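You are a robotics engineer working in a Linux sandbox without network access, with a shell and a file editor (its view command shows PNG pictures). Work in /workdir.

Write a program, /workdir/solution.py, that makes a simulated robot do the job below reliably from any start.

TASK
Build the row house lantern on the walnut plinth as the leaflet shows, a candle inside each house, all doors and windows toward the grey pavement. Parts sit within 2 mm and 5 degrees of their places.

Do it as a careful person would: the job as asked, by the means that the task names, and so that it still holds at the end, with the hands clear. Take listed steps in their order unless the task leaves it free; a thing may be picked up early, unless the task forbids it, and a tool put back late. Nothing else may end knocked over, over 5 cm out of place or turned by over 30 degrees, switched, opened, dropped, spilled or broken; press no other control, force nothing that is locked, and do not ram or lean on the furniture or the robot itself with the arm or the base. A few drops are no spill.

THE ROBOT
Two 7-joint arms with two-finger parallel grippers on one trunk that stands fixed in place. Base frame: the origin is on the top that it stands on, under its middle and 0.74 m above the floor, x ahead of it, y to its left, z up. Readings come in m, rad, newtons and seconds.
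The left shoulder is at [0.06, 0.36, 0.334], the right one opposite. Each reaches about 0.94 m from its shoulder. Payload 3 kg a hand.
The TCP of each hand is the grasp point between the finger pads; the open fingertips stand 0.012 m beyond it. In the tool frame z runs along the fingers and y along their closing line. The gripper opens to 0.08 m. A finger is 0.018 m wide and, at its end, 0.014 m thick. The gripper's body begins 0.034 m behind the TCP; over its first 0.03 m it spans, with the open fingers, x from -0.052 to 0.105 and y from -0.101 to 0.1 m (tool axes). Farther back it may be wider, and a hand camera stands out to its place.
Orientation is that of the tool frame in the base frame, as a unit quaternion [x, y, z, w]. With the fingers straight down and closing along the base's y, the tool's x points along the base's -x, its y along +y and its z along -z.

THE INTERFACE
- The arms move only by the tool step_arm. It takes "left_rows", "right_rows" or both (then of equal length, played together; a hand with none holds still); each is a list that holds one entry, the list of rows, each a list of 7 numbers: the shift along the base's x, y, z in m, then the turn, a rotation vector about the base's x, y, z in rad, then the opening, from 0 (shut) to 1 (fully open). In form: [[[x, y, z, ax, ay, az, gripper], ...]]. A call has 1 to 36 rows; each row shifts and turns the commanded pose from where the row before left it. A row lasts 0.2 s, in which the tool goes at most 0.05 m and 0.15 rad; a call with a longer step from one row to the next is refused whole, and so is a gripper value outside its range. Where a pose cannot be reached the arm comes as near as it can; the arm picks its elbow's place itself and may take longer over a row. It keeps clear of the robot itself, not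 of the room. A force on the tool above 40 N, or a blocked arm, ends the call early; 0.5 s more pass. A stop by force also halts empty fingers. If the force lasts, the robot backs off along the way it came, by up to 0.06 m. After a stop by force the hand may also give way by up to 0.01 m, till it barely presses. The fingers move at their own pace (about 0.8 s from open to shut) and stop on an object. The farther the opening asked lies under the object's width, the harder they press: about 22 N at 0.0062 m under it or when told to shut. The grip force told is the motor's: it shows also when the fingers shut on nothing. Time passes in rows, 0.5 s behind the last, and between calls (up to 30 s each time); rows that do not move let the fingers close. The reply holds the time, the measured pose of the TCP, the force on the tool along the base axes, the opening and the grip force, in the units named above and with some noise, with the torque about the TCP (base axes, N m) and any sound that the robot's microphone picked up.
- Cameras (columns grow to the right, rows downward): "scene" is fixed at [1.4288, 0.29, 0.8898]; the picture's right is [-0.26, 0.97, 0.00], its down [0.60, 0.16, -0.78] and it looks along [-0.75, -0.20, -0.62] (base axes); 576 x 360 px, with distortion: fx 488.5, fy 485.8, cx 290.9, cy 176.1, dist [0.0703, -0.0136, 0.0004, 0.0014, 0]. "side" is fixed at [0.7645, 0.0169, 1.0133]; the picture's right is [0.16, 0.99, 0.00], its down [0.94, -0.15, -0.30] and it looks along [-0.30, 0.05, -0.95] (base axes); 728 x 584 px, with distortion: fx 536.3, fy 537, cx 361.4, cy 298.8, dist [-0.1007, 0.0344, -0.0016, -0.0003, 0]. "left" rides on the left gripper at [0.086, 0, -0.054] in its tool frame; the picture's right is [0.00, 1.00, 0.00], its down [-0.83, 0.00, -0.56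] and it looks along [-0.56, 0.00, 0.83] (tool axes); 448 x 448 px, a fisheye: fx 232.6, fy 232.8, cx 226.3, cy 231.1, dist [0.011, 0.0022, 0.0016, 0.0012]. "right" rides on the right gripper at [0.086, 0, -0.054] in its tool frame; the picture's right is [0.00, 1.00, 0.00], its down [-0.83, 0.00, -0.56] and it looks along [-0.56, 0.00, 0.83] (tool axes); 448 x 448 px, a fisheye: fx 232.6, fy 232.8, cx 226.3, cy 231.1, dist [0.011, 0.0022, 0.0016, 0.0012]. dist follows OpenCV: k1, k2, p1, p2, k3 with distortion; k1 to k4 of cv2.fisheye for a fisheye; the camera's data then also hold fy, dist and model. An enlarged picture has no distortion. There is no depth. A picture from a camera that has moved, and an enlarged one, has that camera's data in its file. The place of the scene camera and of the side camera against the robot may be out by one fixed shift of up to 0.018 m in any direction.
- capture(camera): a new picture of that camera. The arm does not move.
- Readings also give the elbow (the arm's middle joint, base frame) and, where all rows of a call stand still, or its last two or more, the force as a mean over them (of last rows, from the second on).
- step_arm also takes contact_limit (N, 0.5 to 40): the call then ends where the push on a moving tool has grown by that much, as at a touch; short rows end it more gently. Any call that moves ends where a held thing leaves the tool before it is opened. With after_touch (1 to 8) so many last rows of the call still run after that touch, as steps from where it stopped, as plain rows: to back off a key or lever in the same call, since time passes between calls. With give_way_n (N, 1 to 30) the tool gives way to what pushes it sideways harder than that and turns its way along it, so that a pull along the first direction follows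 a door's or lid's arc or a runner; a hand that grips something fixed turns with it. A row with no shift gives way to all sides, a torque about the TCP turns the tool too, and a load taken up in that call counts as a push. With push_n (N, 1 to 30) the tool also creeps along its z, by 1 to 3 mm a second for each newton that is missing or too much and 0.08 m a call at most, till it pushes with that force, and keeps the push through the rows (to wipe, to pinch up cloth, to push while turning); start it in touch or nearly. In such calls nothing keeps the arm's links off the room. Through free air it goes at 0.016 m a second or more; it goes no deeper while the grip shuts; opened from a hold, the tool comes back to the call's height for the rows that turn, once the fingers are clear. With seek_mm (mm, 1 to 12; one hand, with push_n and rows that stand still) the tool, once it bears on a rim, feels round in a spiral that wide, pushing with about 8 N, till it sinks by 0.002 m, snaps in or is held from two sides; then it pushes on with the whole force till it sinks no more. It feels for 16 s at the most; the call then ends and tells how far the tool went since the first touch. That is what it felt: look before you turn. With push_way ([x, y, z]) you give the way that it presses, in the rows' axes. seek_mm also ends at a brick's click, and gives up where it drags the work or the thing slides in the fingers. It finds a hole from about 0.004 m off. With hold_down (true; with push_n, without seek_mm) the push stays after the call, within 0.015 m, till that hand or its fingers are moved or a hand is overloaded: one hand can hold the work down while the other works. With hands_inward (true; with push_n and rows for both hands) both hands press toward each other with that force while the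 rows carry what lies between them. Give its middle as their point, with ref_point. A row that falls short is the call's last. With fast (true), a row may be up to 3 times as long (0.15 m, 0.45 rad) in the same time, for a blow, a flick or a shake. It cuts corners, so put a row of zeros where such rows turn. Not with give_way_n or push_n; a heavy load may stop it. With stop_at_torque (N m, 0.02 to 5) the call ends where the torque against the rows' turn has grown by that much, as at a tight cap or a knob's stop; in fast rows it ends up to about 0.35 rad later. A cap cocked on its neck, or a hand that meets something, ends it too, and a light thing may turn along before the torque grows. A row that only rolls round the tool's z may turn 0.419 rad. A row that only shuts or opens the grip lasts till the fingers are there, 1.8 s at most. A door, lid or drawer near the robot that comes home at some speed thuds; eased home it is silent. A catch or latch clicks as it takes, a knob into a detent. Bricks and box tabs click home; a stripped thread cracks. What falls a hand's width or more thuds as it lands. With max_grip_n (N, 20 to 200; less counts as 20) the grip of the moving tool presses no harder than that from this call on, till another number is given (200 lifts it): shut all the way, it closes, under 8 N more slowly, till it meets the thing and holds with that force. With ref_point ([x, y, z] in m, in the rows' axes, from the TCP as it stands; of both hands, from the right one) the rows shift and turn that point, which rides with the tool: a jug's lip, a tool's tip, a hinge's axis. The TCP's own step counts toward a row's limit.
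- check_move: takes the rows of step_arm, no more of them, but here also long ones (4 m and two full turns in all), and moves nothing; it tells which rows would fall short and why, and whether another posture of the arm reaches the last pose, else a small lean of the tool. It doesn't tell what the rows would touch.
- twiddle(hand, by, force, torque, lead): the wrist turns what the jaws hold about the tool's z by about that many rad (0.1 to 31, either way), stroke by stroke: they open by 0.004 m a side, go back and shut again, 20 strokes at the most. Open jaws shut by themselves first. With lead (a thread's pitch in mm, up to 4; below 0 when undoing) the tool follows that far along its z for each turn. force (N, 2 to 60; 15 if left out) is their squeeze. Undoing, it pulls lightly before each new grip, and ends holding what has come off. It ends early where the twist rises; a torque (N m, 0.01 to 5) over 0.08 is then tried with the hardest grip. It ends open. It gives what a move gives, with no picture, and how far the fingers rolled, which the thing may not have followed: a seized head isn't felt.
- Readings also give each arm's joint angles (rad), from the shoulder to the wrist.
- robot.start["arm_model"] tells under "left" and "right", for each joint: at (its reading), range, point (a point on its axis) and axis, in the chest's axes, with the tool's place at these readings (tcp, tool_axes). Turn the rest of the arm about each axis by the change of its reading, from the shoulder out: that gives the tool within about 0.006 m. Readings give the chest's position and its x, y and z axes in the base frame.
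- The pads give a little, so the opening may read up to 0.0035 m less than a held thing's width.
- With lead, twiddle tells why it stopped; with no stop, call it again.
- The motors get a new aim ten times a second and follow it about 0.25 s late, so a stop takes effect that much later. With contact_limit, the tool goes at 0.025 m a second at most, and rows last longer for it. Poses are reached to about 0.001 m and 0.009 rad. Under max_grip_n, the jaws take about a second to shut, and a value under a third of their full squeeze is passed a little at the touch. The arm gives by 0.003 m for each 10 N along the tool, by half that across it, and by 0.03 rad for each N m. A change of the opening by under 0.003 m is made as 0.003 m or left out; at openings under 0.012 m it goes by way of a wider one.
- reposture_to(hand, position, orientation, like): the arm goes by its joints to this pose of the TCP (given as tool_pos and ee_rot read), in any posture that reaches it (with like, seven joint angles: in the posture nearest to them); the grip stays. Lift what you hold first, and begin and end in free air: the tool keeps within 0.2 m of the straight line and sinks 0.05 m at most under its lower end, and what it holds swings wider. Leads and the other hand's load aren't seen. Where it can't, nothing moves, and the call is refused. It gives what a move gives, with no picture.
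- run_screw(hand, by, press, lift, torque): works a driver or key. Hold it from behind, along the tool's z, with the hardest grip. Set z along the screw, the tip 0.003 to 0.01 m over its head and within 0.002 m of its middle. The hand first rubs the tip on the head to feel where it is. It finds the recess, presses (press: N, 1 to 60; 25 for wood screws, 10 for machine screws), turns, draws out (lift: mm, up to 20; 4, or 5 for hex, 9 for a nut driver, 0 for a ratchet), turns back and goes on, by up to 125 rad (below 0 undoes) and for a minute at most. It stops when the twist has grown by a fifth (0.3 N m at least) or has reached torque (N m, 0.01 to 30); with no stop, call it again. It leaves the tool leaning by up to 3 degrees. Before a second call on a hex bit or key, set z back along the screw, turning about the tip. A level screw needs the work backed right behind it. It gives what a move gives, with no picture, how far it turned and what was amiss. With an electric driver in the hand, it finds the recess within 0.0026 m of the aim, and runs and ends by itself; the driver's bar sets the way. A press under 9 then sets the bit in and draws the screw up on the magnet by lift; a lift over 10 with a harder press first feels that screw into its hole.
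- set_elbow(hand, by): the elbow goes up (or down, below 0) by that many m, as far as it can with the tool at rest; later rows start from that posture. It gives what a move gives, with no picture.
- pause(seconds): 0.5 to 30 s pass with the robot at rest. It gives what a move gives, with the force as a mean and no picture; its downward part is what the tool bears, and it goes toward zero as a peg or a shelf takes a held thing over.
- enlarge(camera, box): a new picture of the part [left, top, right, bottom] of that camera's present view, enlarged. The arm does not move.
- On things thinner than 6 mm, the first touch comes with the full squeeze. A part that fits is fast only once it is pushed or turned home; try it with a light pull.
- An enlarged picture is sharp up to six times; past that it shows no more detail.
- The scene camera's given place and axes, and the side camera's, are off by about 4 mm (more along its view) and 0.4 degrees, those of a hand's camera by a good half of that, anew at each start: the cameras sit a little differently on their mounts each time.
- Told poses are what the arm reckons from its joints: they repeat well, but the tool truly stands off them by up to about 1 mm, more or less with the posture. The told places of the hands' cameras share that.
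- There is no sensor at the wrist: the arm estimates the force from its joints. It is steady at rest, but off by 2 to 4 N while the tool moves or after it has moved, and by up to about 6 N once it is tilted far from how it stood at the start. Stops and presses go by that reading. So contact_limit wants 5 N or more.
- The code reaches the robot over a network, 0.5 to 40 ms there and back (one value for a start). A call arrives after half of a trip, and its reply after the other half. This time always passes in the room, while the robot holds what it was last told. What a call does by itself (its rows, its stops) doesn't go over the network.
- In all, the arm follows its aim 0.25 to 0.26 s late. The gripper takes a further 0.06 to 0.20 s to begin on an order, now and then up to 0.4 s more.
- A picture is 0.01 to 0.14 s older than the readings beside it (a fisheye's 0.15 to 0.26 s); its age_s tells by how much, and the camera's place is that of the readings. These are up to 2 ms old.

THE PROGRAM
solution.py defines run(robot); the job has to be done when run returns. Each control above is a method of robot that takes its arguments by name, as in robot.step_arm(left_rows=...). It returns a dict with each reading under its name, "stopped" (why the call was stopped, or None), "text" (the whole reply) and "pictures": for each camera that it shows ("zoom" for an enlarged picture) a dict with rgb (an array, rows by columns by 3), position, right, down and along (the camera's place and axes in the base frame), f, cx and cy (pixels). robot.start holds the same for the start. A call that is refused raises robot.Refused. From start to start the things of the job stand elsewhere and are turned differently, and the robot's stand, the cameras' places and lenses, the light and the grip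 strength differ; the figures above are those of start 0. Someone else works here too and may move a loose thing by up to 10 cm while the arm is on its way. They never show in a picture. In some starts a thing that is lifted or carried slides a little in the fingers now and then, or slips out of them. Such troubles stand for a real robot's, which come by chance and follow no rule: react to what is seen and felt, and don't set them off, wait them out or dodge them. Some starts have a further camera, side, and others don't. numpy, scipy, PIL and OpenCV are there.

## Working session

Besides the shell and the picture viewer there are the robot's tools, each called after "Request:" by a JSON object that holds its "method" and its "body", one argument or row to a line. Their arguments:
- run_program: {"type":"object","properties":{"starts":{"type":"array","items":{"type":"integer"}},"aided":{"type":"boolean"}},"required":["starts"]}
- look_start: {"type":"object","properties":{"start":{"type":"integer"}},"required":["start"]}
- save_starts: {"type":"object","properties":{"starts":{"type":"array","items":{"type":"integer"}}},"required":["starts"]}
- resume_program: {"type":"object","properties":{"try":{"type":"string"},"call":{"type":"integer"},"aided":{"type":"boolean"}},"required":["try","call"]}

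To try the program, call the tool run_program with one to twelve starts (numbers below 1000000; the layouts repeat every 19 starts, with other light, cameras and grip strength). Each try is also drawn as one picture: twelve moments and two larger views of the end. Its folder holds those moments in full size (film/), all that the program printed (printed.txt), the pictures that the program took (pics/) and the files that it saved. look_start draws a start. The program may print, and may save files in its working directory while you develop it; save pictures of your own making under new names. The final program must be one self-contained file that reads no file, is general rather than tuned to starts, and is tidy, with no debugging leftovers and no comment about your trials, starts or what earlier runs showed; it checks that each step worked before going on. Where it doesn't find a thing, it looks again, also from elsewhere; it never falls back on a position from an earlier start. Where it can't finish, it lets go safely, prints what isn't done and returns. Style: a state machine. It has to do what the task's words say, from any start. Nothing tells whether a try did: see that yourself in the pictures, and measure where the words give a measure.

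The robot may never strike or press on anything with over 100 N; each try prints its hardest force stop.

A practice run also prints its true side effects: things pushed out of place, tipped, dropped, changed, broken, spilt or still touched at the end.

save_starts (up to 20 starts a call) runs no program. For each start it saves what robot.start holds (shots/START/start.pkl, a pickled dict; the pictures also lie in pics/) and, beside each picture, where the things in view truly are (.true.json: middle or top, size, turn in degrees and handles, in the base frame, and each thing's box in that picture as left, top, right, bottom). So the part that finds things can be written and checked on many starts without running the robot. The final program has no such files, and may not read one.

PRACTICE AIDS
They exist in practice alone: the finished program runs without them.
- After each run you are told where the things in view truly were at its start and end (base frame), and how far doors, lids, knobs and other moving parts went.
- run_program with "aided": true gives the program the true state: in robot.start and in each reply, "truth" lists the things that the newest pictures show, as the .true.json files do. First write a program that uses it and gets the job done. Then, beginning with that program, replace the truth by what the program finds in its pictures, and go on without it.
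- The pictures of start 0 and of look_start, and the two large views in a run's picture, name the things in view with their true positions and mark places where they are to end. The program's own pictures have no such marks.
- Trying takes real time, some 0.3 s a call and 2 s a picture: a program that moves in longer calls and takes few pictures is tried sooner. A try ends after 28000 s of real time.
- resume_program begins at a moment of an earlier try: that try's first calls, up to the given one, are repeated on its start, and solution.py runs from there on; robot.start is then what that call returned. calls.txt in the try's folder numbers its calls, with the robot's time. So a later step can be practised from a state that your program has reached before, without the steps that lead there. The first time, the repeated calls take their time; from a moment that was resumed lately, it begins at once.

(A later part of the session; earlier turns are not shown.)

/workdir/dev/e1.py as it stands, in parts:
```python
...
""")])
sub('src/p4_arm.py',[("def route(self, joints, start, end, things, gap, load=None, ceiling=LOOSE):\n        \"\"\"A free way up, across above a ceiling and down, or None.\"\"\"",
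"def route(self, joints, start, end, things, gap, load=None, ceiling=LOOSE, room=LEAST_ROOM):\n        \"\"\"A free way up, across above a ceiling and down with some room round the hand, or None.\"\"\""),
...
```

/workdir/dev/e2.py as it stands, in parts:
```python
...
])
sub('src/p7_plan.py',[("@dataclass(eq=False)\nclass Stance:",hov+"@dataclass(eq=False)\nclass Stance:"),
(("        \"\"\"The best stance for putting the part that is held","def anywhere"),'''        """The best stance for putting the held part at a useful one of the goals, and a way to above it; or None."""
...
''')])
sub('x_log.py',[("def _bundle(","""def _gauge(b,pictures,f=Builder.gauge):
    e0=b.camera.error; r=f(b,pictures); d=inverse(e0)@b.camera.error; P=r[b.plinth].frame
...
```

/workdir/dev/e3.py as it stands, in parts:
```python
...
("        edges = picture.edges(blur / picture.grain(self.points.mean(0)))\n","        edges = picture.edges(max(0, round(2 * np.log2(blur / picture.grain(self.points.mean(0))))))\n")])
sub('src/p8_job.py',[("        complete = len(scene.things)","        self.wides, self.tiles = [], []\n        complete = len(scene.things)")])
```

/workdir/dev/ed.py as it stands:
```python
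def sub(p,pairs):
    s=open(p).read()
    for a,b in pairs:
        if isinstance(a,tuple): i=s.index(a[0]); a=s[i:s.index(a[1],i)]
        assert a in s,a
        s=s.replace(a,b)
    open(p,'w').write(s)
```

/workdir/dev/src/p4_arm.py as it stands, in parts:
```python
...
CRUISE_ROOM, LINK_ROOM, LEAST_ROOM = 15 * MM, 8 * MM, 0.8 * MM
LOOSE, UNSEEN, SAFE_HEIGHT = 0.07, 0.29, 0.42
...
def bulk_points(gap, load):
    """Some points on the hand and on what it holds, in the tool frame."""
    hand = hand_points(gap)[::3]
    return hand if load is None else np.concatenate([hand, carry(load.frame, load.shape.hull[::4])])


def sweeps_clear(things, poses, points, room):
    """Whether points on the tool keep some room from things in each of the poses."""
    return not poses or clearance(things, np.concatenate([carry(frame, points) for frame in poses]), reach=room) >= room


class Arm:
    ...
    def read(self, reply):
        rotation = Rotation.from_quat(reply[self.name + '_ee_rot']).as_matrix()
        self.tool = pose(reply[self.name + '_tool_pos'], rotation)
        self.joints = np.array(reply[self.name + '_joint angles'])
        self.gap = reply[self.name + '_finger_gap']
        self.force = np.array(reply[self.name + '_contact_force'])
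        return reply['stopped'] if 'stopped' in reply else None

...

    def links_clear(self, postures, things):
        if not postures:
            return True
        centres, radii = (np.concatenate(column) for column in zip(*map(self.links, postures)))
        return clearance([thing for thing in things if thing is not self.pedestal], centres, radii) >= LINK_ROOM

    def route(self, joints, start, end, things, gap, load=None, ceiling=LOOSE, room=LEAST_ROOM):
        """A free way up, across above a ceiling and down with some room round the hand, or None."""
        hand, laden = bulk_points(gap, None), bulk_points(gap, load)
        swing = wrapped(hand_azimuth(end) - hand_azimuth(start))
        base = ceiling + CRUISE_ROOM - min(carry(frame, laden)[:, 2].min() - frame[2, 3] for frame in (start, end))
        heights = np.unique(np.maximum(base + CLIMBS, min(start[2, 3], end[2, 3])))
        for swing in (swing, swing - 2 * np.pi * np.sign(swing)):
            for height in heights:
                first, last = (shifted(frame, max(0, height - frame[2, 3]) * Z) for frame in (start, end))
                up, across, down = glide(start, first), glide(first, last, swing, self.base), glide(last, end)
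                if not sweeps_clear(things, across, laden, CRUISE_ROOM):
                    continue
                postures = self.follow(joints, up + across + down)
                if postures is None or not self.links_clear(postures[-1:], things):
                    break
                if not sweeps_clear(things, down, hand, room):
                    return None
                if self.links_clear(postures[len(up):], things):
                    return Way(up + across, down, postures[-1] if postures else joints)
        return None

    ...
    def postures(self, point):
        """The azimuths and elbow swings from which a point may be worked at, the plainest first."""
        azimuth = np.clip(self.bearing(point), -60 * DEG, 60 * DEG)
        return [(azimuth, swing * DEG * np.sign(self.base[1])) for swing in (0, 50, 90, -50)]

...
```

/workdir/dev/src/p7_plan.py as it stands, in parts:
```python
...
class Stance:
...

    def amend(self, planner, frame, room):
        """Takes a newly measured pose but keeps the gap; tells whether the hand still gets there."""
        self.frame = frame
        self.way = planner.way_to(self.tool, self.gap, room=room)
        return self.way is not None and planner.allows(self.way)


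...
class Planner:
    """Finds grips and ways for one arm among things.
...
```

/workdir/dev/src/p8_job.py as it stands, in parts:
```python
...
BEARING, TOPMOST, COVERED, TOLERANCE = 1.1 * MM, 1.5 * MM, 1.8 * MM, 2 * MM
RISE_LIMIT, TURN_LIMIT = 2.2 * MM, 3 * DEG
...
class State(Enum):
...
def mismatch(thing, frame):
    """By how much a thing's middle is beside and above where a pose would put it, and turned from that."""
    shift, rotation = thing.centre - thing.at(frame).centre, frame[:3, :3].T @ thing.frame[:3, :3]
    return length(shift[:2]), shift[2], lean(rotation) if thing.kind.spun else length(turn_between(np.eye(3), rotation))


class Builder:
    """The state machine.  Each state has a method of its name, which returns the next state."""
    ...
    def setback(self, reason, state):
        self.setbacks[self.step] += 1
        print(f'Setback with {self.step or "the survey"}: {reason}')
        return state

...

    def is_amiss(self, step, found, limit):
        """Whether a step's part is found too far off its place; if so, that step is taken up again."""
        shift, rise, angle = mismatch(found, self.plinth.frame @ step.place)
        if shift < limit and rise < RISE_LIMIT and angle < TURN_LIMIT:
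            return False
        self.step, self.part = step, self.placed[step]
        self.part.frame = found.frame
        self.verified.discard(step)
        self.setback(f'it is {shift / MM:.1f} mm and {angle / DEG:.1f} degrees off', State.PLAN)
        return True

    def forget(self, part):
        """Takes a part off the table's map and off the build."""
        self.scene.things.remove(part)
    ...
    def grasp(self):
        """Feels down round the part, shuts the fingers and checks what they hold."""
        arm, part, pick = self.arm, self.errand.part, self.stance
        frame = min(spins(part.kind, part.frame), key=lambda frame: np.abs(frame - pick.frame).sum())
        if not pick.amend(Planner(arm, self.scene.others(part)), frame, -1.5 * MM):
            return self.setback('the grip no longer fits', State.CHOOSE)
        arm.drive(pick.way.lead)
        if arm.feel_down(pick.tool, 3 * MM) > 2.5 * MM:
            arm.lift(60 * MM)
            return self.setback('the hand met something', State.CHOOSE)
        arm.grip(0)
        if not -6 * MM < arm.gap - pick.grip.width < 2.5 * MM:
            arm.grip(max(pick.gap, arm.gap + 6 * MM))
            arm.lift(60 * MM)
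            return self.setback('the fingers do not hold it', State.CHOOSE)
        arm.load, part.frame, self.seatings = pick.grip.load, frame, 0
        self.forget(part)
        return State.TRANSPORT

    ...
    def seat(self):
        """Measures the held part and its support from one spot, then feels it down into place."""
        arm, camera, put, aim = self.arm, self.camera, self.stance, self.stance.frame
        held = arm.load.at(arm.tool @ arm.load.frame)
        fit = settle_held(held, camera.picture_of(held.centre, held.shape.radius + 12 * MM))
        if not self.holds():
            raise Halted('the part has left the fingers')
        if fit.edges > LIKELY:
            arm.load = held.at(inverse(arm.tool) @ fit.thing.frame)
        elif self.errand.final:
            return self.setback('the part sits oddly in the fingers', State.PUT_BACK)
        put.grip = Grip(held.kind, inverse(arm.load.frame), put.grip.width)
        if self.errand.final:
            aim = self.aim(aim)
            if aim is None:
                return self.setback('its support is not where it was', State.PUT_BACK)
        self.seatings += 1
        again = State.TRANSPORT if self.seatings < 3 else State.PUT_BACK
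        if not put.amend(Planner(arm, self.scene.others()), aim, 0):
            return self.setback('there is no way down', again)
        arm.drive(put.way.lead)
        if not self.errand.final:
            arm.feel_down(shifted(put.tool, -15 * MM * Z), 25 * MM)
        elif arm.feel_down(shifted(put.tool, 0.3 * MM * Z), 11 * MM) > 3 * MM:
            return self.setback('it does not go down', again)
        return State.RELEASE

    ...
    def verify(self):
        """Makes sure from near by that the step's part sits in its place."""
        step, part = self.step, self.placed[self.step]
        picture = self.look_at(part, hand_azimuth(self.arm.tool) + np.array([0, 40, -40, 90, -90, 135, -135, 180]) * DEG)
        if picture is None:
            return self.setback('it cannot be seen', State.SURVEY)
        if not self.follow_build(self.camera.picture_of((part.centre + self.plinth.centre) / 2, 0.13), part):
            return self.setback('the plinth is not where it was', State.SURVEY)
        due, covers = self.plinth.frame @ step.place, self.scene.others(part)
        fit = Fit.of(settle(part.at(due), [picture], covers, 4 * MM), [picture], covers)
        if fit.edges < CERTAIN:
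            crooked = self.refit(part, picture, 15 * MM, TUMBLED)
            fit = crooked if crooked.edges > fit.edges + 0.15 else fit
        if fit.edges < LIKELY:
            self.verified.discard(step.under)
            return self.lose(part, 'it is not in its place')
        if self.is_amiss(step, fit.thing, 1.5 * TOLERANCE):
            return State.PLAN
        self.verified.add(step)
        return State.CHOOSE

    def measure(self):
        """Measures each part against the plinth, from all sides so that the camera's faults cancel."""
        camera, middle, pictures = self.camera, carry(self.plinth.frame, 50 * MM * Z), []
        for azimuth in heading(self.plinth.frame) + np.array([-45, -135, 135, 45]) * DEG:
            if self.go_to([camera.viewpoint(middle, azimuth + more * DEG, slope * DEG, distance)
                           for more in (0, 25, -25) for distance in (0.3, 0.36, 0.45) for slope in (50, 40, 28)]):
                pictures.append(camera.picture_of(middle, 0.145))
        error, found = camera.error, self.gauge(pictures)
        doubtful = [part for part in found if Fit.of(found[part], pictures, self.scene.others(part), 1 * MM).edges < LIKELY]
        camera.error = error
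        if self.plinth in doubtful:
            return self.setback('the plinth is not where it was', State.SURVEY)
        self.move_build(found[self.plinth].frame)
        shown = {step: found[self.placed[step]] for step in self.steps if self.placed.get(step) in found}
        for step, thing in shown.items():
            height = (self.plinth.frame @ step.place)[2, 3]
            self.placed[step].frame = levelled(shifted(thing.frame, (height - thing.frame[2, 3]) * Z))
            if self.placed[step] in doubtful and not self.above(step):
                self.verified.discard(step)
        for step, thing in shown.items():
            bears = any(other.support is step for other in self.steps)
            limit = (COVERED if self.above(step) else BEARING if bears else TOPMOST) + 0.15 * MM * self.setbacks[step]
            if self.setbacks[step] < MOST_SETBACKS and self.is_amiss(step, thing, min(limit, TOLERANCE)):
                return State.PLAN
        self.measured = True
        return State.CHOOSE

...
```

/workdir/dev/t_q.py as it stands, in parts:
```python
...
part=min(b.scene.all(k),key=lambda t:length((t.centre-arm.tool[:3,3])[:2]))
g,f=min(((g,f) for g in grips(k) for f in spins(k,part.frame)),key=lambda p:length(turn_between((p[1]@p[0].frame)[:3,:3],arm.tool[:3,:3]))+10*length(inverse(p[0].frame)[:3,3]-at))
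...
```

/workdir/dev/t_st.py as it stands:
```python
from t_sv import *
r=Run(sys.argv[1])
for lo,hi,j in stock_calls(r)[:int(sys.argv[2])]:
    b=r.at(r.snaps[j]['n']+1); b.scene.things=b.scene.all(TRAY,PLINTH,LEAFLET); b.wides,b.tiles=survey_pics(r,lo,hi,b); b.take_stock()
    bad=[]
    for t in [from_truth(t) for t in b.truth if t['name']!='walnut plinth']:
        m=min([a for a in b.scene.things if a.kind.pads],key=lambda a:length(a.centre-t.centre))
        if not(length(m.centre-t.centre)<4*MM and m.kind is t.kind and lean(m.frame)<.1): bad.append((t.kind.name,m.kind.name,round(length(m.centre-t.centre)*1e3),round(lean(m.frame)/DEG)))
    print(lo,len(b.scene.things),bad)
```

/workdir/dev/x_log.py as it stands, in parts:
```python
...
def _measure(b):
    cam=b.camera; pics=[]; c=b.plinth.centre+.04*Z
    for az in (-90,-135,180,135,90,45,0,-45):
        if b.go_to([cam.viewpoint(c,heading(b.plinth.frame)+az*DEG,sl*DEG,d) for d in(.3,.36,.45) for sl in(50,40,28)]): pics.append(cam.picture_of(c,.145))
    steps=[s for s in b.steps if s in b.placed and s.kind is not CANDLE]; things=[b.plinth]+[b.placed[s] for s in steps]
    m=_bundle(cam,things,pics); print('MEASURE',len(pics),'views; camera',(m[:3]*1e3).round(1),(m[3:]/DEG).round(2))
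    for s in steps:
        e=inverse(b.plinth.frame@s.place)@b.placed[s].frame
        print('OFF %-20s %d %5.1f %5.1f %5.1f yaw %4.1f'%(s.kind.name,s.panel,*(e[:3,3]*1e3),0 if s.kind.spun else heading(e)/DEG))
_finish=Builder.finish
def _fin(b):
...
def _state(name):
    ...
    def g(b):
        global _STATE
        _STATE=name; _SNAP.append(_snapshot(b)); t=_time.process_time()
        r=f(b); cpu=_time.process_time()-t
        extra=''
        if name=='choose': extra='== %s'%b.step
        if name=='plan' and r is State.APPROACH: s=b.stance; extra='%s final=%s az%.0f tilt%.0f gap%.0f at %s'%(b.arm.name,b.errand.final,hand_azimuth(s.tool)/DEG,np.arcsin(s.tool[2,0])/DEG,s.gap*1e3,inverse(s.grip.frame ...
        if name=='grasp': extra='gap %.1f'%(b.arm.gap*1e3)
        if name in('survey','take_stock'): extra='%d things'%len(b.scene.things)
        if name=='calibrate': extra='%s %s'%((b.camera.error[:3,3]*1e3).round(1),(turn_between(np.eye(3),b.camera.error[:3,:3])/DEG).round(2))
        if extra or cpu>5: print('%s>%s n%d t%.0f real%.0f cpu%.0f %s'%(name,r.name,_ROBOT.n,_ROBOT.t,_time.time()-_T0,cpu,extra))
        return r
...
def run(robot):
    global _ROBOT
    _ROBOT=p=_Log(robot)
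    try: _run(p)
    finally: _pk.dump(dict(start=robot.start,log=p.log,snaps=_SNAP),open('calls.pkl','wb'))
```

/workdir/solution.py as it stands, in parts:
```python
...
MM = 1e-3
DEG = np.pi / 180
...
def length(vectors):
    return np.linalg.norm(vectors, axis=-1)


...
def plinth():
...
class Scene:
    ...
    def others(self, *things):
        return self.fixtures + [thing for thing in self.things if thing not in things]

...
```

```bash
cd /workdir/dev; cat > /tmp/tm.py <<'EOF'
import sys,resource,time,runpy
sys.argv=['t_st.py','021_start9','1']
sys.path.insert(0,'/workdir/dev')
t=time.process_time()
runpy.run_path('t_st.py',run_name='__main__')
print('cpu',time.process_time()-t,'rss MB',resource.getrusage(resource.RUSAGE_SELF).ru_maxrss/1024)
EOF
python3 /tmp/tm.py 2>&1 | tail -5; cat rp.py; cat t_sv.py | head -30; du -sh /workdir/runs; df -h /workdir | tail -1
```

```text
0 21 []
cpu 17.437167257 rss MB 355.15625
"""replay helper: rebuild the program's state at a call of a run"""
from off import *
for f in sorted(glob.glob('/workdir/dev/src/p8*.py')): exec(compile(open(f).read(),f,'exec'))
K={k.name:k for k in list(KINDS.values())+[TRAY,LEAFLET,PLINTH]}
def ortho_frame(f):
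    U,_,V=np.linalg.svd(f[:3,:3]); return pose(f[:3,3],U@V)
class Run:
    def __init__(s,name):
        s.dir='/workdir/runs/'+name; s.d=pickle.load(open(s.dir+'/calls.pkl','rb')); s.log=s.d['log']; s.snaps=s.d['snaps']
        files=sorted(glob.glob(s.dir+'/pics/*_zoom.png'),key=lambda f:int(f.split('/')[-1].split('_')[0]))
        s.files=dict(zip([i+1 for i,l in enumerate(s.log) if l[0]=='enlarge' and isinstance(l[2],dict)],files))
    def at(s,n):
        """builder as it was at the state that made call n, arm readings after call n"""
        class R: start=s.d['start']; Refused=RuntimeError; check_move=staticmethod(lambda **k:{'text':''})
        b=Builder(R); sn=[x for x in s.snaps if x['n']<n][-1]; b.snap=sn
        b.scene.things=[Thing(K[k].shape,ortho_frame(f),K[k]) for k,_,f in sn['things']]
        b.plinth=(b.scene.all(PLINTH) or [None])[0]
        b.placed={b.steps[i]:b.scene.things[j] for i,j in sn['placed'].items()}
        b.step=None if sn['step'] is None else b.steps[sn['step']]
        rep=[c for _,_,c,_ in s.log[:n] if isinstance(c,dict) and 'left_tool_pos' in c][-1]
        for a in b.arms:
            a.read(rep); c=b.cameras[a]; c.error,c.gains=sn['cams'][a.name]
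        b.arm=b.arms[0]
        if sn['load']: k=K[sn['load'][0]]; b.arm.load=Thing(k.shape,sn['load'][1],k)
        b.truth=([c['truth'] for _,_,c,_ in s.log[:n] if isinstance(c,dict) and c.get('truth')] or [None])[-1]
        return b
    def pic(s,n,b=None):
        b=b or s.at(n); name,kw,c,_=s.log[n-1]; d=dict(c['pictures']['zoom']); d['rgb']=cv2.imread(s.files[n])[:,:,::-1].copy()
        a=b.arms[kw['camera']=='right']; return b,Picture(b.cameras[a],d)
from rp import *
def survey_pics(r,lo,hi,b):
    ns=[n for n in r.files if lo<n<=hi]; ps=[]
    for n in ns:
        rep=[c for _,_,c,_ in r.log[:n] if isinstance(c,dict) and 'left_tool_pos' in c][-1]; b.arm.read(rep); ps.append(r.pic(n,b)[1])
    return ps[::5],[p for i,p in enumerate(ps) if i%5]
def stock_calls(r):
    out=[]
    for i,s in enumerate(r.snaps):
        if s['state']=='survey' and any(x['state']=='take_stock' for x in r.snaps[i:-1]): out.append((s['n'],r.snaps[i+1]['n'],next(j for j in range(i,len(r.snaps)) if r.snaps[j]['state']=='take_stock')))
    return out
if __name__=='__main__':
    r=Run(sys.argv[1])
    for lo,hi,j in stock_calls(r)[:int(sys.argv[2])]:
        b=r.at(r.snaps[j]['n']+1); after=b.scene.things
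        wides,tiles=survey_pics(r,lo,hi,b); print('survey',lo,hi,len(after),'things')
        tr=[from_truth(t) for t in b.truth if t['name']!='walnut plinth']
        base=Scene(b.scene.fixtures); base.things=b.scene.all(TRAY,PLINTH,LEAFLET)+tr
        for t in tr:
            cov=base.others(t); v=best_views(tiles,t.centre,t.shape.radius,cov); f=Fit.of(settle(t,v,cov,3*MM),v,cov)
            m=min([a for a in after if a.kind.pads],key=lambda a:length(a.centre-t.centre))
            ok=length(m.centre-t.centre)<4*MM and m.kind is t.kind and lean(m.frame)<.1
            if not ok or f.edges<.55: print('  %-20s %s n%d e%.2f p%.2f s%.0f grain%.2f'%(t.kind.name,t.centre[:2].round(2),len(v),f.edges,f.paint,f.seen*1e3,v[0].grain(t.centre)*1e3 if v else 0),'' if ok else 'GOT %s d%.0f lean%.0f'%(m.kind.name,length(m.centre-t.centre)*1e3,lean(m.frame)/DEG))
        print('  trees',len(b.scene.all(TREE)),[round(lean(t.frame)/DEG) for t in b.scene.all(TREE)])
        if lo==0: save('/tmp/a.png',grid([draw(p,after) for p in tiles[:16]],4)[::2,::2] if 0 else cv2.resize(grid([draw(p,after) for p in tiles[:16]],4),None,fx=.8,fy=.8,interpolation=cv2.INTER_AREA))
493M	/workdir/runs
/dev/vda        252G  2.0G   80G   3% /
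```

```bash
cd /workdir/dev; cp -r src src_021; cat > e4.py <<'EOF'
from ed import sub
sub('src/p4_arm.py',[
("def links_clear(self, postures, things):","def links_clear(self, postures, things, room):"),
("centres, radii) >= LINK_ROOM","centres, radii) >= room"),
('''ceiling=LOOSE, room=LEAST_ROOM):
        """A free way up, across above a ceiling and down with some room round the hand, or None."""
        hand, laden = bulk_points(gap, None), bulk_points(gap, load)
''','''ceiling=LOOSE, leeway=0.0):
        """A free way up, across above a ceiling and down, or None.  With leeway it may pass closer to things."""
        hand, laden = bulk_points(gap, None), bulk_points(gap, load)
        hand_room, link_room = LEAST_ROOM - leeway, LINK_ROOM - 2 * leeway
'''),
("not self.links_clear(postures[-1:], things):","not self.links_clear(postures[-1:], things, link_room):"),
("sweeps_clear(things, down, hand, room)","sweeps_clear(things, down, hand, hand_room)"),
("self.links_clear(postures[len(up):], things):","self.links_clear(postures[len(up):], things, link_room):"),
])
sub('src/p7_plan.py',[
("def amend(self, planner, frame, room):","def amend(self, planner, frame, leeway):"),
("self.gap, room=room)","self.gap, leeway=leeway)"),
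])
sub('src/p8_job.py',[
("frame, -1.5 * MM):","frame, 2.3 * MM):"),
("Planner(arm, self.scene.others()), aim, 0)","Planner(arm, self.scene.others()), aim, 1.2 * MM)"),
('''    def is_amiss(self, step, found, limit):
        """Whether a step's part is found too far off its place; if so, that step is taken up again."""
        shift, rise, angle = mismatch(found, self.plinth.frame @ step.place)
        if shift < limit and rise < RISE_LIMIT and angle < TURN_LIMIT:
            return False
        self.step, self.part = step, self.placed[step]
        self.part.frame = found.frame
        self.verified.discard(step)
        self.setback(f'it is {shift / MM:.1f} mm and {angle / DEG:.1f} degrees off', State.PLAN)
        return True
''','''    def is_amiss(self, step, found, limit):
        """Whether a step's part is found too far off its place."""
        shift, rise, angle = mismatch(found, self.plinth.frame @ step.place)
        return shift > limit or rise > RISE_LIMIT or angle > TURN_LIMIT

    def redo(self, step, found):
        """Takes a step up again whose part is found off its place."""
        shift, _, angle = mismatch(found, self.plinth.frame @ step.place)
        self.step, self.part = step, self.placed[step]
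        self.part.frame = found.frame
        self.verified.discard(step)
        return self.setback(f'it is {shift / MM:.1f} mm and {angle / DEG:.1f} degrees off', State.PLAN)
'''),
('''1.5 * TOLERANCE):
            return State.PLAN''','''1.5 * TOLERANCE):
            return self.redo(step, fit.thing)'''),
('''min(limit, TOLERANCE)):
                return State.PLAN''','''min(limit, TOLERANCE)):
                return self.redo(step, thing)'''),
])
sub('x_log.py',[
("_OUT=[]\n",'''_DBG=open('debug.txt','w'); _print=print
def print(*a):
    s=' '.join(map(str,a)); _DBG.write(s+'\\n'); _DBG.flush()
    if s.startswith('Setback with the '): _print('@%d'%_ROBOT.n,s[17:].replace(' of panel',''))
    elif s.startswith(('Setback','Not done','The ','SUM')): _print(s)
'''),
('''        print('OFF %-20s''','''        _WORST.append((round(length(e[:2,3])*1e3,1),round(e[2,3]*1e3,1),s.kind.name))
        print('OFF %-20s'''),
("_finish=Builder.finish","_finish=Builder.finish; _WORST=[]; _CPU=[0]"),
("r=f(b); cpu=_time.process_time()-t","r=f(b); cpu=_time.process_time()-t; _CPU.append(cpu)"),
("    finally: _pk.dump(","    finally:\n        import resource; print('SUM calls %d t %.0f real %.0f maxcpu %.0f rss %.0f worst %s'%(p.n,p.t,_time.time()-_T0,max(_CPU),resource.getrusage(0).ru_maxrss/1024,' '.join(map(str,max(_WORST,default=())))))\n        _pk.dump("),
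])
EOF
python3 e4.py && grep -n "links_clear\|room=" src/*.py t_q.py t_plan.py | head -20; python3 build.py src/p*.py x_log.py; python3 -c "import ast;ast.parse(open('/workdir/solution.py').read())"
```

```text
src/p4_arm.py:143:    def links_clear(self, postures, things, room):
src/p4_arm.py:163:                if postures is None or not self.links_clear(postures[-1:], things, link_room):
src/p4_arm.py:167:                if self.links_clear(postures[len(up):], things, link_room):
```

Request:
{"method": "run_program", "body": {
  "starts": [33,36,37,19,20,22],
  "aided": true
}}

```text
start 33: the program ran to its end; ended at 1229 s after 959 calls; force stops 0; side effects: none; picture: runs/022_start33/film.png
truly, at the start (base frame, m): walnut plinth middle [0.406, 0.023, 0.013], turned 156.0 degrees; battery candle middle [0.486, 0.245, 0.021], turned 43.0 degrees; red ground floor piece middle [0.237, -0.198, 0.029], turned 48.0 degrees; red upper floor piece middle [0.293, -0.136, 0.026], turned 47.0 degrees; gable roof piece middle [0.599, 0.132, 0.023], turned 46.0 degrees; battery candle middle [0.69, 0.263, 0.021], turned 26.0 degrees; teal ground floor piece middle [0.123, -0.206, 0.029], turned 46.0 degrees; teal upper floor piece middle [0.174, -0.029, 0.026], turned 45.0 degrees; teal upper floor piece middle [0.118, -0.091, 0.026], turned 50.0 degrees; flat roof piece middle [0.233, -0.083, 0.017], turned 47.0 degrees; chimney pot middle [0.586, 0.374, 0.016], turned -43.0 degrees; battery candle middle [0.658, 0.191, 0.021], turned 48.0 degrees; yellow ground floor piece middle [0.178, -0.145, 0.029], turned 48.0 degrees; yellow upper floor piece middle [0.542, 0.189, 0.026], turned 47.0 degrees; mansard roof piece middle [0.063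, -0.153, 0.023], turned 48.0 degrees; chimney pot middle [0.76, 0.189, 0.011], turned 121.0 degrees
truly, at the end (base frame, m): walnut plinth middle [0.406, 0.023, 0.013], turned 156.0 degrees; battery candle middle [0.457, -0.005, 0.032], turned 7.0 degrees; red ground floor piece middle [0.456, -0.006, 0.04], turned 156.0 degrees; red upper floor piece middle [0.457, -0.006, 0.079], turned 156.0 degrees; gable roof piece middle [0.457, -0.006, 0.112], turned 156.0 degrees; battery candle middle [0.352, 0.041, 0.032], turned -5.0 degrees; teal ground floor piece middle [0.404, 0.018, 0.04], turned 156.0 degrees; teal upper floor piece middle [0.404, 0.018, 0.079], turned 156.0 degrees; teal upper floor piece middle [0.403, 0.018, 0.115], turned 156.0 degrees; flat roof piece middle [0.404, 0.018, 0.142], turned 156.0 degrees; chimney pot middle [0.352, 0.028, 0.132], turned 149.0 degrees; battery candle middle [0.404, 0.019, 0.032], turned 12.0 degrees; yellow ground floor piece middle [0.35, 0.042, 0.04], turned 156.0 degrees; yellow upper floor piece middle [0.35, 0.042, 0.079], turned 156.0 degrees; mansard roof piece middle [0.35, 0.042, 0.112], turned 156.0 degrees; chimney pot middle [0.389, 0.014, 0.155], turned 60.0 degrees
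@198 red ground floor 3: stopped in row 5 (left hand): the held thing left the tool; the commanded pose is now the measured one
@645 mansard roof 6: a part is set aside
The lantern is built.
SUM calls 959 t 1229 real 1466 maxcpu 30 rss 414 worst 1.3 -0.2 tree

start 36: the program ran to its end; ended at 1026 s after 875 calls; force stops 0; side effects: none; picture: runs/022_start36/film.png
truly, at the start (base frame, m): walnut plinth middle [0.428, 0.048, 0.013], turned -49.0 degrees; battery candle middle [0.486, 0.245, 0.021], turned 43.0 degrees; red ground floor piece middle [0.206, -0.269, 0.029], turned -138.0 degrees; red upper floor piece middle [0.306, -0.161, 0.026], turned 44.0 degrees; gable roof piece middle [0.599, 0.132, 0.023], turned 46.0 degrees; battery candle middle [0.709, 0.131, 0.016], turned 116.0 degrees; teal ground floor piece middle [0.132, -0.221, 0.029], turned 42.0 degrees; teal upper floor piece middle [0.193, -0.047, 0.026], turned 42.0 degrees; teal upper floor piece middle [0.134, -0.106, 0.026], turned 47.0 degrees; flat roof piece middle [0.25, -0.104, 0.017], turned 44.0 degrees; chimney pot middle [0.709, 0.209, 0.016], turned -53.0 degrees; battery candle middle [0.525, 0.373, 0.016], turned 134.0 degrees; yellow ground floor piece middle [0.191, -0.163, 0.029], turned 45.0 degrees; yellow upper floor piece middle [0.542, 0.189, 0.026], turned 47.0 degrees; mansard roof piece middle [0.076, -0.165, 0.023], turned 45.0 degrees; chimney pot middle [0.629, 0.312, 0.016], turned -34.0 degrees
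truly, at the end (base frame, m): walnut plinth middle [0.428, 0.049, 0.013], turned -49.0 degrees; battery candle middle [0.394, 0.096, 0.032], turned 20.0 degrees; red ground floor piece middle [0.394, 0.095, 0.04], turned -49.0 degrees; red upper floor piece middle [0.393, 0.095, 0.079], turned -48.0 degrees; gable roof piece middle [0.394, 0.095, 0.112], turned -48.0 degrees; battery candle middle [0.432, 0.052, 0.032], turned 104.0 degrees; teal ground floor piece middle [0.432, 0.052, 0.04], turned -49.0 degrees; teal upper floor piece middle [0.432, 0.051, 0.079], turned -49.0 degrees; teal upper floor piece middle [0.431, 0.051, 0.115], turned -49.0 degrees; flat roof piece middle [0.431, 0.052, 0.142], turned -49.0 degrees; chimney pot middle [0.474, 0.022, 0.132], turned -57.0 degrees; battery candle middle [0.47, 0.009, 0.032], turned 147.0 degrees; yellow ground floor piece middle [0.47, 0.008, 0.04], turned -48.0 degrees; yellow upper floor piece middle [0.47, 0.009, 0.079], turned -49.0 degrees; mansard roof piece middle [0.47, 0.008, 0.112], turned -49.0 degrees; chimney pot middle [0.447, 0.049, 0.155], turned -81.0 degrees
@528 mansard roof 6: the part has gone
@802 tree 8: it does not go down
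The lantern is built.
SUM calls 875 t 1026 real 1190 maxcpu 12 rss 429 worst 1.3 -0.5 tree

start 37: the program ran to its end; ended at 991 s after 856 calls; force stops 0; side effects: none; picture: runs/022_start37/film.png
truly, at the start (base frame, m): walnut plinth middle [0.422, 0.018, 0.013], turned -15.0 degrees; battery candle middle [0.486, 0.245, 0.021], turned 43.0 degrees; red ground floor piece middle [0.231, -0.21, 0.029], turned 44.0 degrees; red upper floor piece middle [0.292, -0.153, 0.026], turned 43.0 degrees; gable roof piece middle [0.599, 0.132, 0.023], turned 46.0 degrees; battery candle middle [0.587, 0.237, 0.021], turned -80.0 degrees; teal ground floor piece middle [0.258, -0.327, 0.024], turned 46.0 degrees; teal upper floor piece middle [0.181, -0.037, 0.026], turned 41.0 degrees; teal upper floor piece middle [0.121, -0.094, 0.026], turned 46.0 degrees; flat roof piece middle [0.237, -0.095, 0.017], turned 42.0 degrees; chimney pot middle [0.526, 0.399, 0.011], turned -124.0 degrees; battery candle middle [0.453, 0.336, 0.016], turned 95.0 degrees; yellow ground floor piece middle [0.176, -0.152, 0.029], turned 43.0 degrees; yellow upper floor piece middle [0.542, 0.189, 0.026], turned 47.0 degrees; mansard roof piece middle [0.061, -0.151, 0.023], turned 43.0 degrees; chimney pot middle [0.558, 0.417, 0.011], turned 124.0 degrees
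truly, at the end (base frame, m): walnut plinth middle [0.422, 0.018, 0.013], turned -15.0 degrees; battery candle middle [0.368, 0.038, 0.032], turned 7.0 degrees; red ground floor piece middle [0.368, 0.038, 0.04], turned -15.0 degrees; red upper floor piece middle [0.368, 0.038, 0.079], turned -15.0 degrees; gable roof piece middle [0.368, 0.038, 0.112], turned -15.0 degrees; battery candle middle [0.424, 0.022, 0.032], turned -141.0 degrees; teal ground floor piece middle [0.424, 0.023, 0.04], turned -15.0 degrees; teal upper floor piece middle [0.424, 0.023, 0.079], turned -15.0 degrees; teal upper floor piece middle [0.423, 0.023, 0.115], turned -15.0 degrees; flat roof piece middle [0.424, 0.023, 0.142], turned -15.0 degrees; chimney pot middle [0.476, 0.021, 0.132], turned -160.0 degrees; battery candle middle [0.48, 0.009, 0.032], turned 82.0 degrees; yellow ground floor piece middle [0.48, 0.008, 0.04], turned -15.0 degrees; yellow upper floor piece middle [0.48, 0.008, 0.079], turned -15.0 degrees; mansard roof piece middle [0.481, 0.007, 0.112], turned -15.0 degrees; chimney pot middle [0.438, 0.03, 0.155], turned 76.0 degrees
The lantern is built.
SUM calls 856 t 991 real 1174 maxcpu 25 rss 393 worst 1.5 0.3 gable roof

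start 19: the program ran to its end; ended at 1108 s after 895 calls; force stops 0; side effects: none; picture: runs/022_start19/film.png
truly, at the start (base frame, m): walnut plinth middle [0.474, -0.014, 0.013], turned 170.0 degrees; battery candle middle [0.521, 0.21, 0.021], turned 43.0 degrees; red ground floor piece middle [0.288, -0.226, 0.029], turned 53.0 degrees; red upper floor piece middle [0.337, -0.16, 0.026], turned 52.0 degrees; gable roof piece middle [0.634, 0.097, 0.023], turned 46.0 degrees; battery candle middle [0.488, 0.301, 0.016], turned -175.0 degrees; teal ground floor piece middle [0.174, -0.245, 0.029], turned 51.0 degrees; teal upper floor piece middle [0.209, -0.064, 0.026], turned 50.0 degrees; teal upper floor piece middle [0.16, -0.13, 0.026], turned 55.0 degrees; flat roof piece middle [0.273, -0.112, 0.017], turned 52.0 degrees; chimney pot middle [0.572, 0.218, 0.016], turned -72.0 degrees; battery candle middle [0.717, 0.259, 0.021], turned 103.0 degrees; yellow ground floor piece middle [0.224, -0.178, 0.029], turned 53.0 degrees; yellow upper floor piece middle [0.578, 0.153, 0.026], turned 47.0 degrees; mansard roof piece middle [0.11, -0.197, 0.023], turned 53.0 degrees; chimney pot middle [0.782, 0.168, 0.011], turned -162.0 degrees
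truly, at the end (base frame, m): walnut plinth middle [0.474, -0.014, 0.013], turned 170.0 degrees; battery candle middle [0.531, -0.028, 0.032], turned 8.0 degrees; red ground floor piece middle [0.53, -0.029, 0.04], turned 171.0 degrees; red upper floor piece middle [0.531, -0.028, 0.079], turned 171.0 degrees; gable roof piece middle [0.531, -0.029, 0.112], turned 171.0 degrees; battery candle middle [0.416, -0.009, 0.032], turned 125.0 degrees; teal ground floor piece middle [0.473, -0.018, 0.04], turned 170.0 degrees; teal upper floor piece middle [0.473, -0.019, 0.079], turned 170.0 degrees; teal upper floor piece middle [0.473, -0.018, 0.115], turned 170.0 degrees; flat roof piece middle [0.472, -0.018, 0.142], turned 170.0 degrees; chimney pot middle [0.421, -0.021, 0.132], turned -94.0 degrees; battery candle middle [0.473, -0.018, 0.032], turned 31.0 degrees; yellow ground floor piece middle [0.416, -0.009, 0.04], turned 170.0 degrees; yellow upper floor piece middle [0.416, -0.009, 0.079], turned 170.0 degrees; mansard roof piece middle [0.415, -0.009, 0.112], turned 170.0 degrees; chimney pot middle [0.459, -0.026, 0.155], turned 66.0 degrees
@106 candle 2: the fingers do not hold it
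@110 candle 2: the part has gone
The lantern is built.
SUM calls 895 t 1108 real 1247 maxcpu 14 rss 397 worst 1.1 0.7 chimney pot

start 20: the program ran to its end; ended at 1099 s after 880 calls; force stops 0; side effects: none; picture: runs/022_start20/film.png
truly, at the start (base frame, m): walnut plinth middle [0.426, 0.013, 0.013], turned -95.0 degrees; battery candle middle [0.521, 0.21, 0.021], turned 43.0 degrees; red ground floor piece middle [0.283, -0.255, 0.029], turned 45.0 degrees; red upper floor piece middle [0.342, -0.196, 0.026], turned 44.0 degrees; gable roof piece middle [0.634, 0.097, 0.023], turned 46.0 degrees; battery candle middle [0.704, 0.187, 0.021], turned -172.0 degrees; teal ground floor piece middle [0.168, -0.257, 0.029], turned 42.0 degrees; teal upper floor piece middle [0.228, -0.083, 0.026], turned 42.0 degrees; teal upper floor piece middle [0.17, -0.141, 0.026], turned 47.0 degrees; flat roof piece middle [0.285, -0.139, 0.017], turned 44.0 degrees; chimney pot middle [0.643, 0.339, 0.016], turned -16.0 degrees; battery candle middle [0.734, 0.085, 0.016], turned -24.0 degrees; yellow ground floor piece middle [0.226, -0.198, 0.029], turned 45.0 degrees; yellow upper floor piece middle [0.578, 0.153, 0.026], turned 47.0 degrees; mansard roof piece middle [0.111, -0.2, 0.023], turned 45.0 degrees; chimney pot middle [0.679, 0.136, 0.016], turned 73.0 degrees
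truly, at the end (base frame, m): walnut plinth middle [0.425, 0.013, 0.013], turned -95.0 degrees; battery candle middle [0.435, 0.071, 0.032], turned 31.0 degrees; red ground floor piece middle [0.435, 0.071, 0.04], turned -94.0 degrees; red upper floor piece middle [0.435, 0.071, 0.079], turned -94.0 degrees; gable roof piece middle [0.435, 0.072, 0.112], turned -94.0 degrees; battery candle middle [0.426, -0.045, 0.032], turned 152.0 degrees; teal ground floor piece middle [0.431, 0.013, 0.04], turned -95.0 degrees; teal upper floor piece middle [0.43, 0.013, 0.079], turned -94.0 degrees; teal upper floor piece middle [0.43, 0.013, 0.115], turned -94.0 degrees; flat roof piece middle [0.43, 0.013, 0.142], turned -94.0 degrees; chimney pot middle [0.439, 0.0, 0.155], turned -70.0 degrees; battery candle middle [0.43, 0.013, 0.032], turned -48.0 degrees; yellow ground floor piece middle [0.426, -0.044, 0.04], turned -95.0 degrees; yellow upper floor piece middle [0.425, -0.045, 0.079], turned -95.0 degrees; mansard roof piece middle [0.426, -0.045, 0.112], turned -95.0 degrees; chimney pot middle [0.439, -0.037, 0.132], turned 25.0 degrees
@266 yellow ground floor 3: the part has gone
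The lantern is built.
SUM calls 880 t 1099 real 1284 maxcpu 41 rss 421 worst 0.9 -0.2 chimney pot

start 22: the program ran to its end; ended at 1096 s after 966 calls; force stops 0; side effects: none; picture: runs/022_start22/film.png
truly, at the start (base frame, m): walnut plinth middle [0.455, 0.016, 0.013], turned -31.0 degrees; battery candle middle [0.486, 0.245, 0.021], turned 43.0 degrees; red ground floor piece middle [0.24, -0.208, 0.029], turned 48.0 degrees; red upper floor piece middle [0.296, -0.147, 0.026], turned 47.0 degrees; gable roof piece middle [0.599, 0.132, 0.023], turned 46.0 degrees; battery candle middle [0.672, 0.219, 0.021], turned -153.0 degrees; teal ground floor piece middle [0.181, -0.253, 0.029], turned 130.0 degrees; teal upper floor piece middle [0.178, -0.039, 0.026], turned 45.0 degrees; teal upper floor piece middle [0.122, -0.1, 0.026], turned 50.0 degrees; flat roof piece middle [0.237, -0.093, 0.017], turned 46.0 degrees; chimney pot middle [0.511, 0.312, 0.016], turned -100.0 degrees; battery candle middle [0.526, 0.404, 0.016], turned -150.0 degrees; yellow ground floor piece middle [0.305, -0.279, 0.024], turned -63.0 degrees; yellow upper floor piece middle [0.542, 0.189, 0.026], turned 47.0 degrees; mansard roof piece middle [0.066, -0.162, 0.023], turned 47.0 degrees; chimney pot middle [0.668, 0.28, 0.016], turned 111.0 degrees
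truly, at the end (base frame, m): walnut plinth middle [0.454, 0.016, 0.013], turned -31.0 degrees; battery candle middle [0.407, 0.051, 0.032], turned 20.0 degrees; red ground floor piece middle [0.407, 0.051, 0.04], turned -31.0 degrees; red upper floor piece middle [0.406, 0.051, 0.079], turned -31.0 degrees; gable roof piece middle [0.407, 0.05, 0.112], turned -31.0 degrees; battery candle middle [0.507, -0.01, 0.032], turned -167.0 degrees; teal ground floor piece middle [0.457, 0.021, 0.04], turned -31.0 degrees; teal upper floor piece middle [0.457, 0.021, 0.079], turned -31.0 degrees; teal upper floor piece middle [0.457, 0.021, 0.115], turned -31.0 degrees; flat roof piece middle [0.458, 0.022, 0.142], turned -31.0 degrees; chimney pot middle [0.506, 0.005, 0.132], turned 153.0 degrees; battery candle middle [0.457, 0.02, 0.032], turned 162.0 degrees; yellow ground floor piece middle [0.507, -0.009, 0.04], turned -31.0 degrees; yellow upper floor piece middle [0.507, -0.009, 0.079], turned -31.0 degrees; mansard roof piece middle [0.507, -0.01, 0.112], turned -31.0 degrees; chimney pot middle [0.473, 0.023, 0.155], turned 47.0 degrees
@107 candle 2: the fingers do not hold it
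@111 candle 2: the part has gone
@316 teal ground floor 3: a part is set aside
@517 yellow upper floor 4: stopped in row 8 (left hand): the arm was blocked (upper arm on something outside); the commanded pose is now the measured one
@856 tree 8: there is no way down
The lantern is built.
SUM calls 966 t 1096 real 1290 maxcpu 14 rss 400 worst 1.4 0.1 flat roof
```

```bash
cd /workdir/runs; grep -n -B8 -A8 "stopped@517" 022_start22/debug.txt | cut -c1-220; sed -n '510,522p' 022_start22/calls.txt | cut -c1-200; cat ../dev/t_mast2.py | head -30
```

```text
136-grasp>TRANSPORT n486 t540 real665 cpu0 gap 51.5
137-    held@491 e0.82 p0.80 s653 moved [0.8 0.3 0.2] turn 0.1 err 0.9 -0.6 y0.3
138-    build@492 True err 1.5 -0.7 y0.2
139-    refit@492 yellow ground floor e0.79 p0.73 s916 moved [0.  0.2 0.3] err 1.0 -1.3 y0.1
140-    feel 0.3 force [1.7 0.6 1.5]
141-    trim [0.2 0.  0.5]
142-    build@503 True err 0.9 -0.4 y0.1
143-choose>MEASURE n503 t556 real683 cpu0 == the yellow upper floor of panel 4
144:    stopped@517: in row 8 (left hand): the arm was blocked (upper arm on something outside); the co
145-Setback with the yellow upper floor of panel 4: stopped in row 8 (left hand): the arm was blocked (upper arm on something outside); the commanded pose is now the measured one
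146-survey>TAKE_STOCK n553 t597 real718 cpu0 21 things
147-take_stock>MEASURE n553 t597 real718 cpu1 21 things
148-    gauge@569 4 views cam [0.3 2.3 0. ] [ 0.26  0.02 -0.  ] plinth e0.81 err 0.3 -0.3 y0.2
149-    3(0.4 0.0 z-0.3 y0.2 e63) 4(0.0 -0.1 z-0.2 y-0.0 e72) 5(-0.1 -0.2 z-0.2 y0.0 e66) 6(0.2 -0.0 z0.3 y-0.2 e69) 7(0.2 -0.0 z0.3 y0.2 e69) 8(0.2 0.2 z0.3 y0.0 e70)
150-choose>INSPECT n569 t619 real735 cpu0 == the teal upper floor of panel 5
151-    examine@573 teal upper floor 1 e0.82 p0.68 s1087 lead 75 lean 0 err 0.5 -1.5 y-0.3
152-plan>APPROACH n578 t641 real758 cpu9 left final=True az140 tilt20 gap68 at [-0.009 -0.     0.029]
510 568.8 s pause
511 568.8 s enlarge
512 568.9 s check_move
513 572.2 s step_arm
514 573.2 s pause
515 573.2 s enlarge
516 573.2 s check_move
517 575.3 s step_arm
518 576.4 s pause
519 577.7 s step_arm
520 579.2 s step_arm
521 581.8 s reposture_to
522 581.8 s check_move
from off import *
d=pickle.load(open('/workdir/runs/013_start6/log.pkl','rb')); P=[]
for z in d['log']:
    z=dict(z)
    for k in ('position','right','down','along'): z[k]=np.array(z[k])
    z.pop('model',None); z['fy']=z['f']; P.append(z)
for n,uv in dict(fl=[(225,256),(314,287),(267,210)],fr=[(338,228),(394,215),(336,187)],flb=[(225,282),(314,308),(267,233)],sq=[(178,285),(223,303),(212,262)],ring=[(163,40),(99,45),(149,87)],screw=[(131,85),(97,103),(141,121)],poleft=[(220,143),(220,150),(218,148)]).items():
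    r=least_squares(lambda x:np.concatenate([project(p,x)-(447-np.array(u)) for p,u in zip(P,uv)]),[0,0,.1]); print(n,(r.x*1e3).round(),r.fun.round())
```

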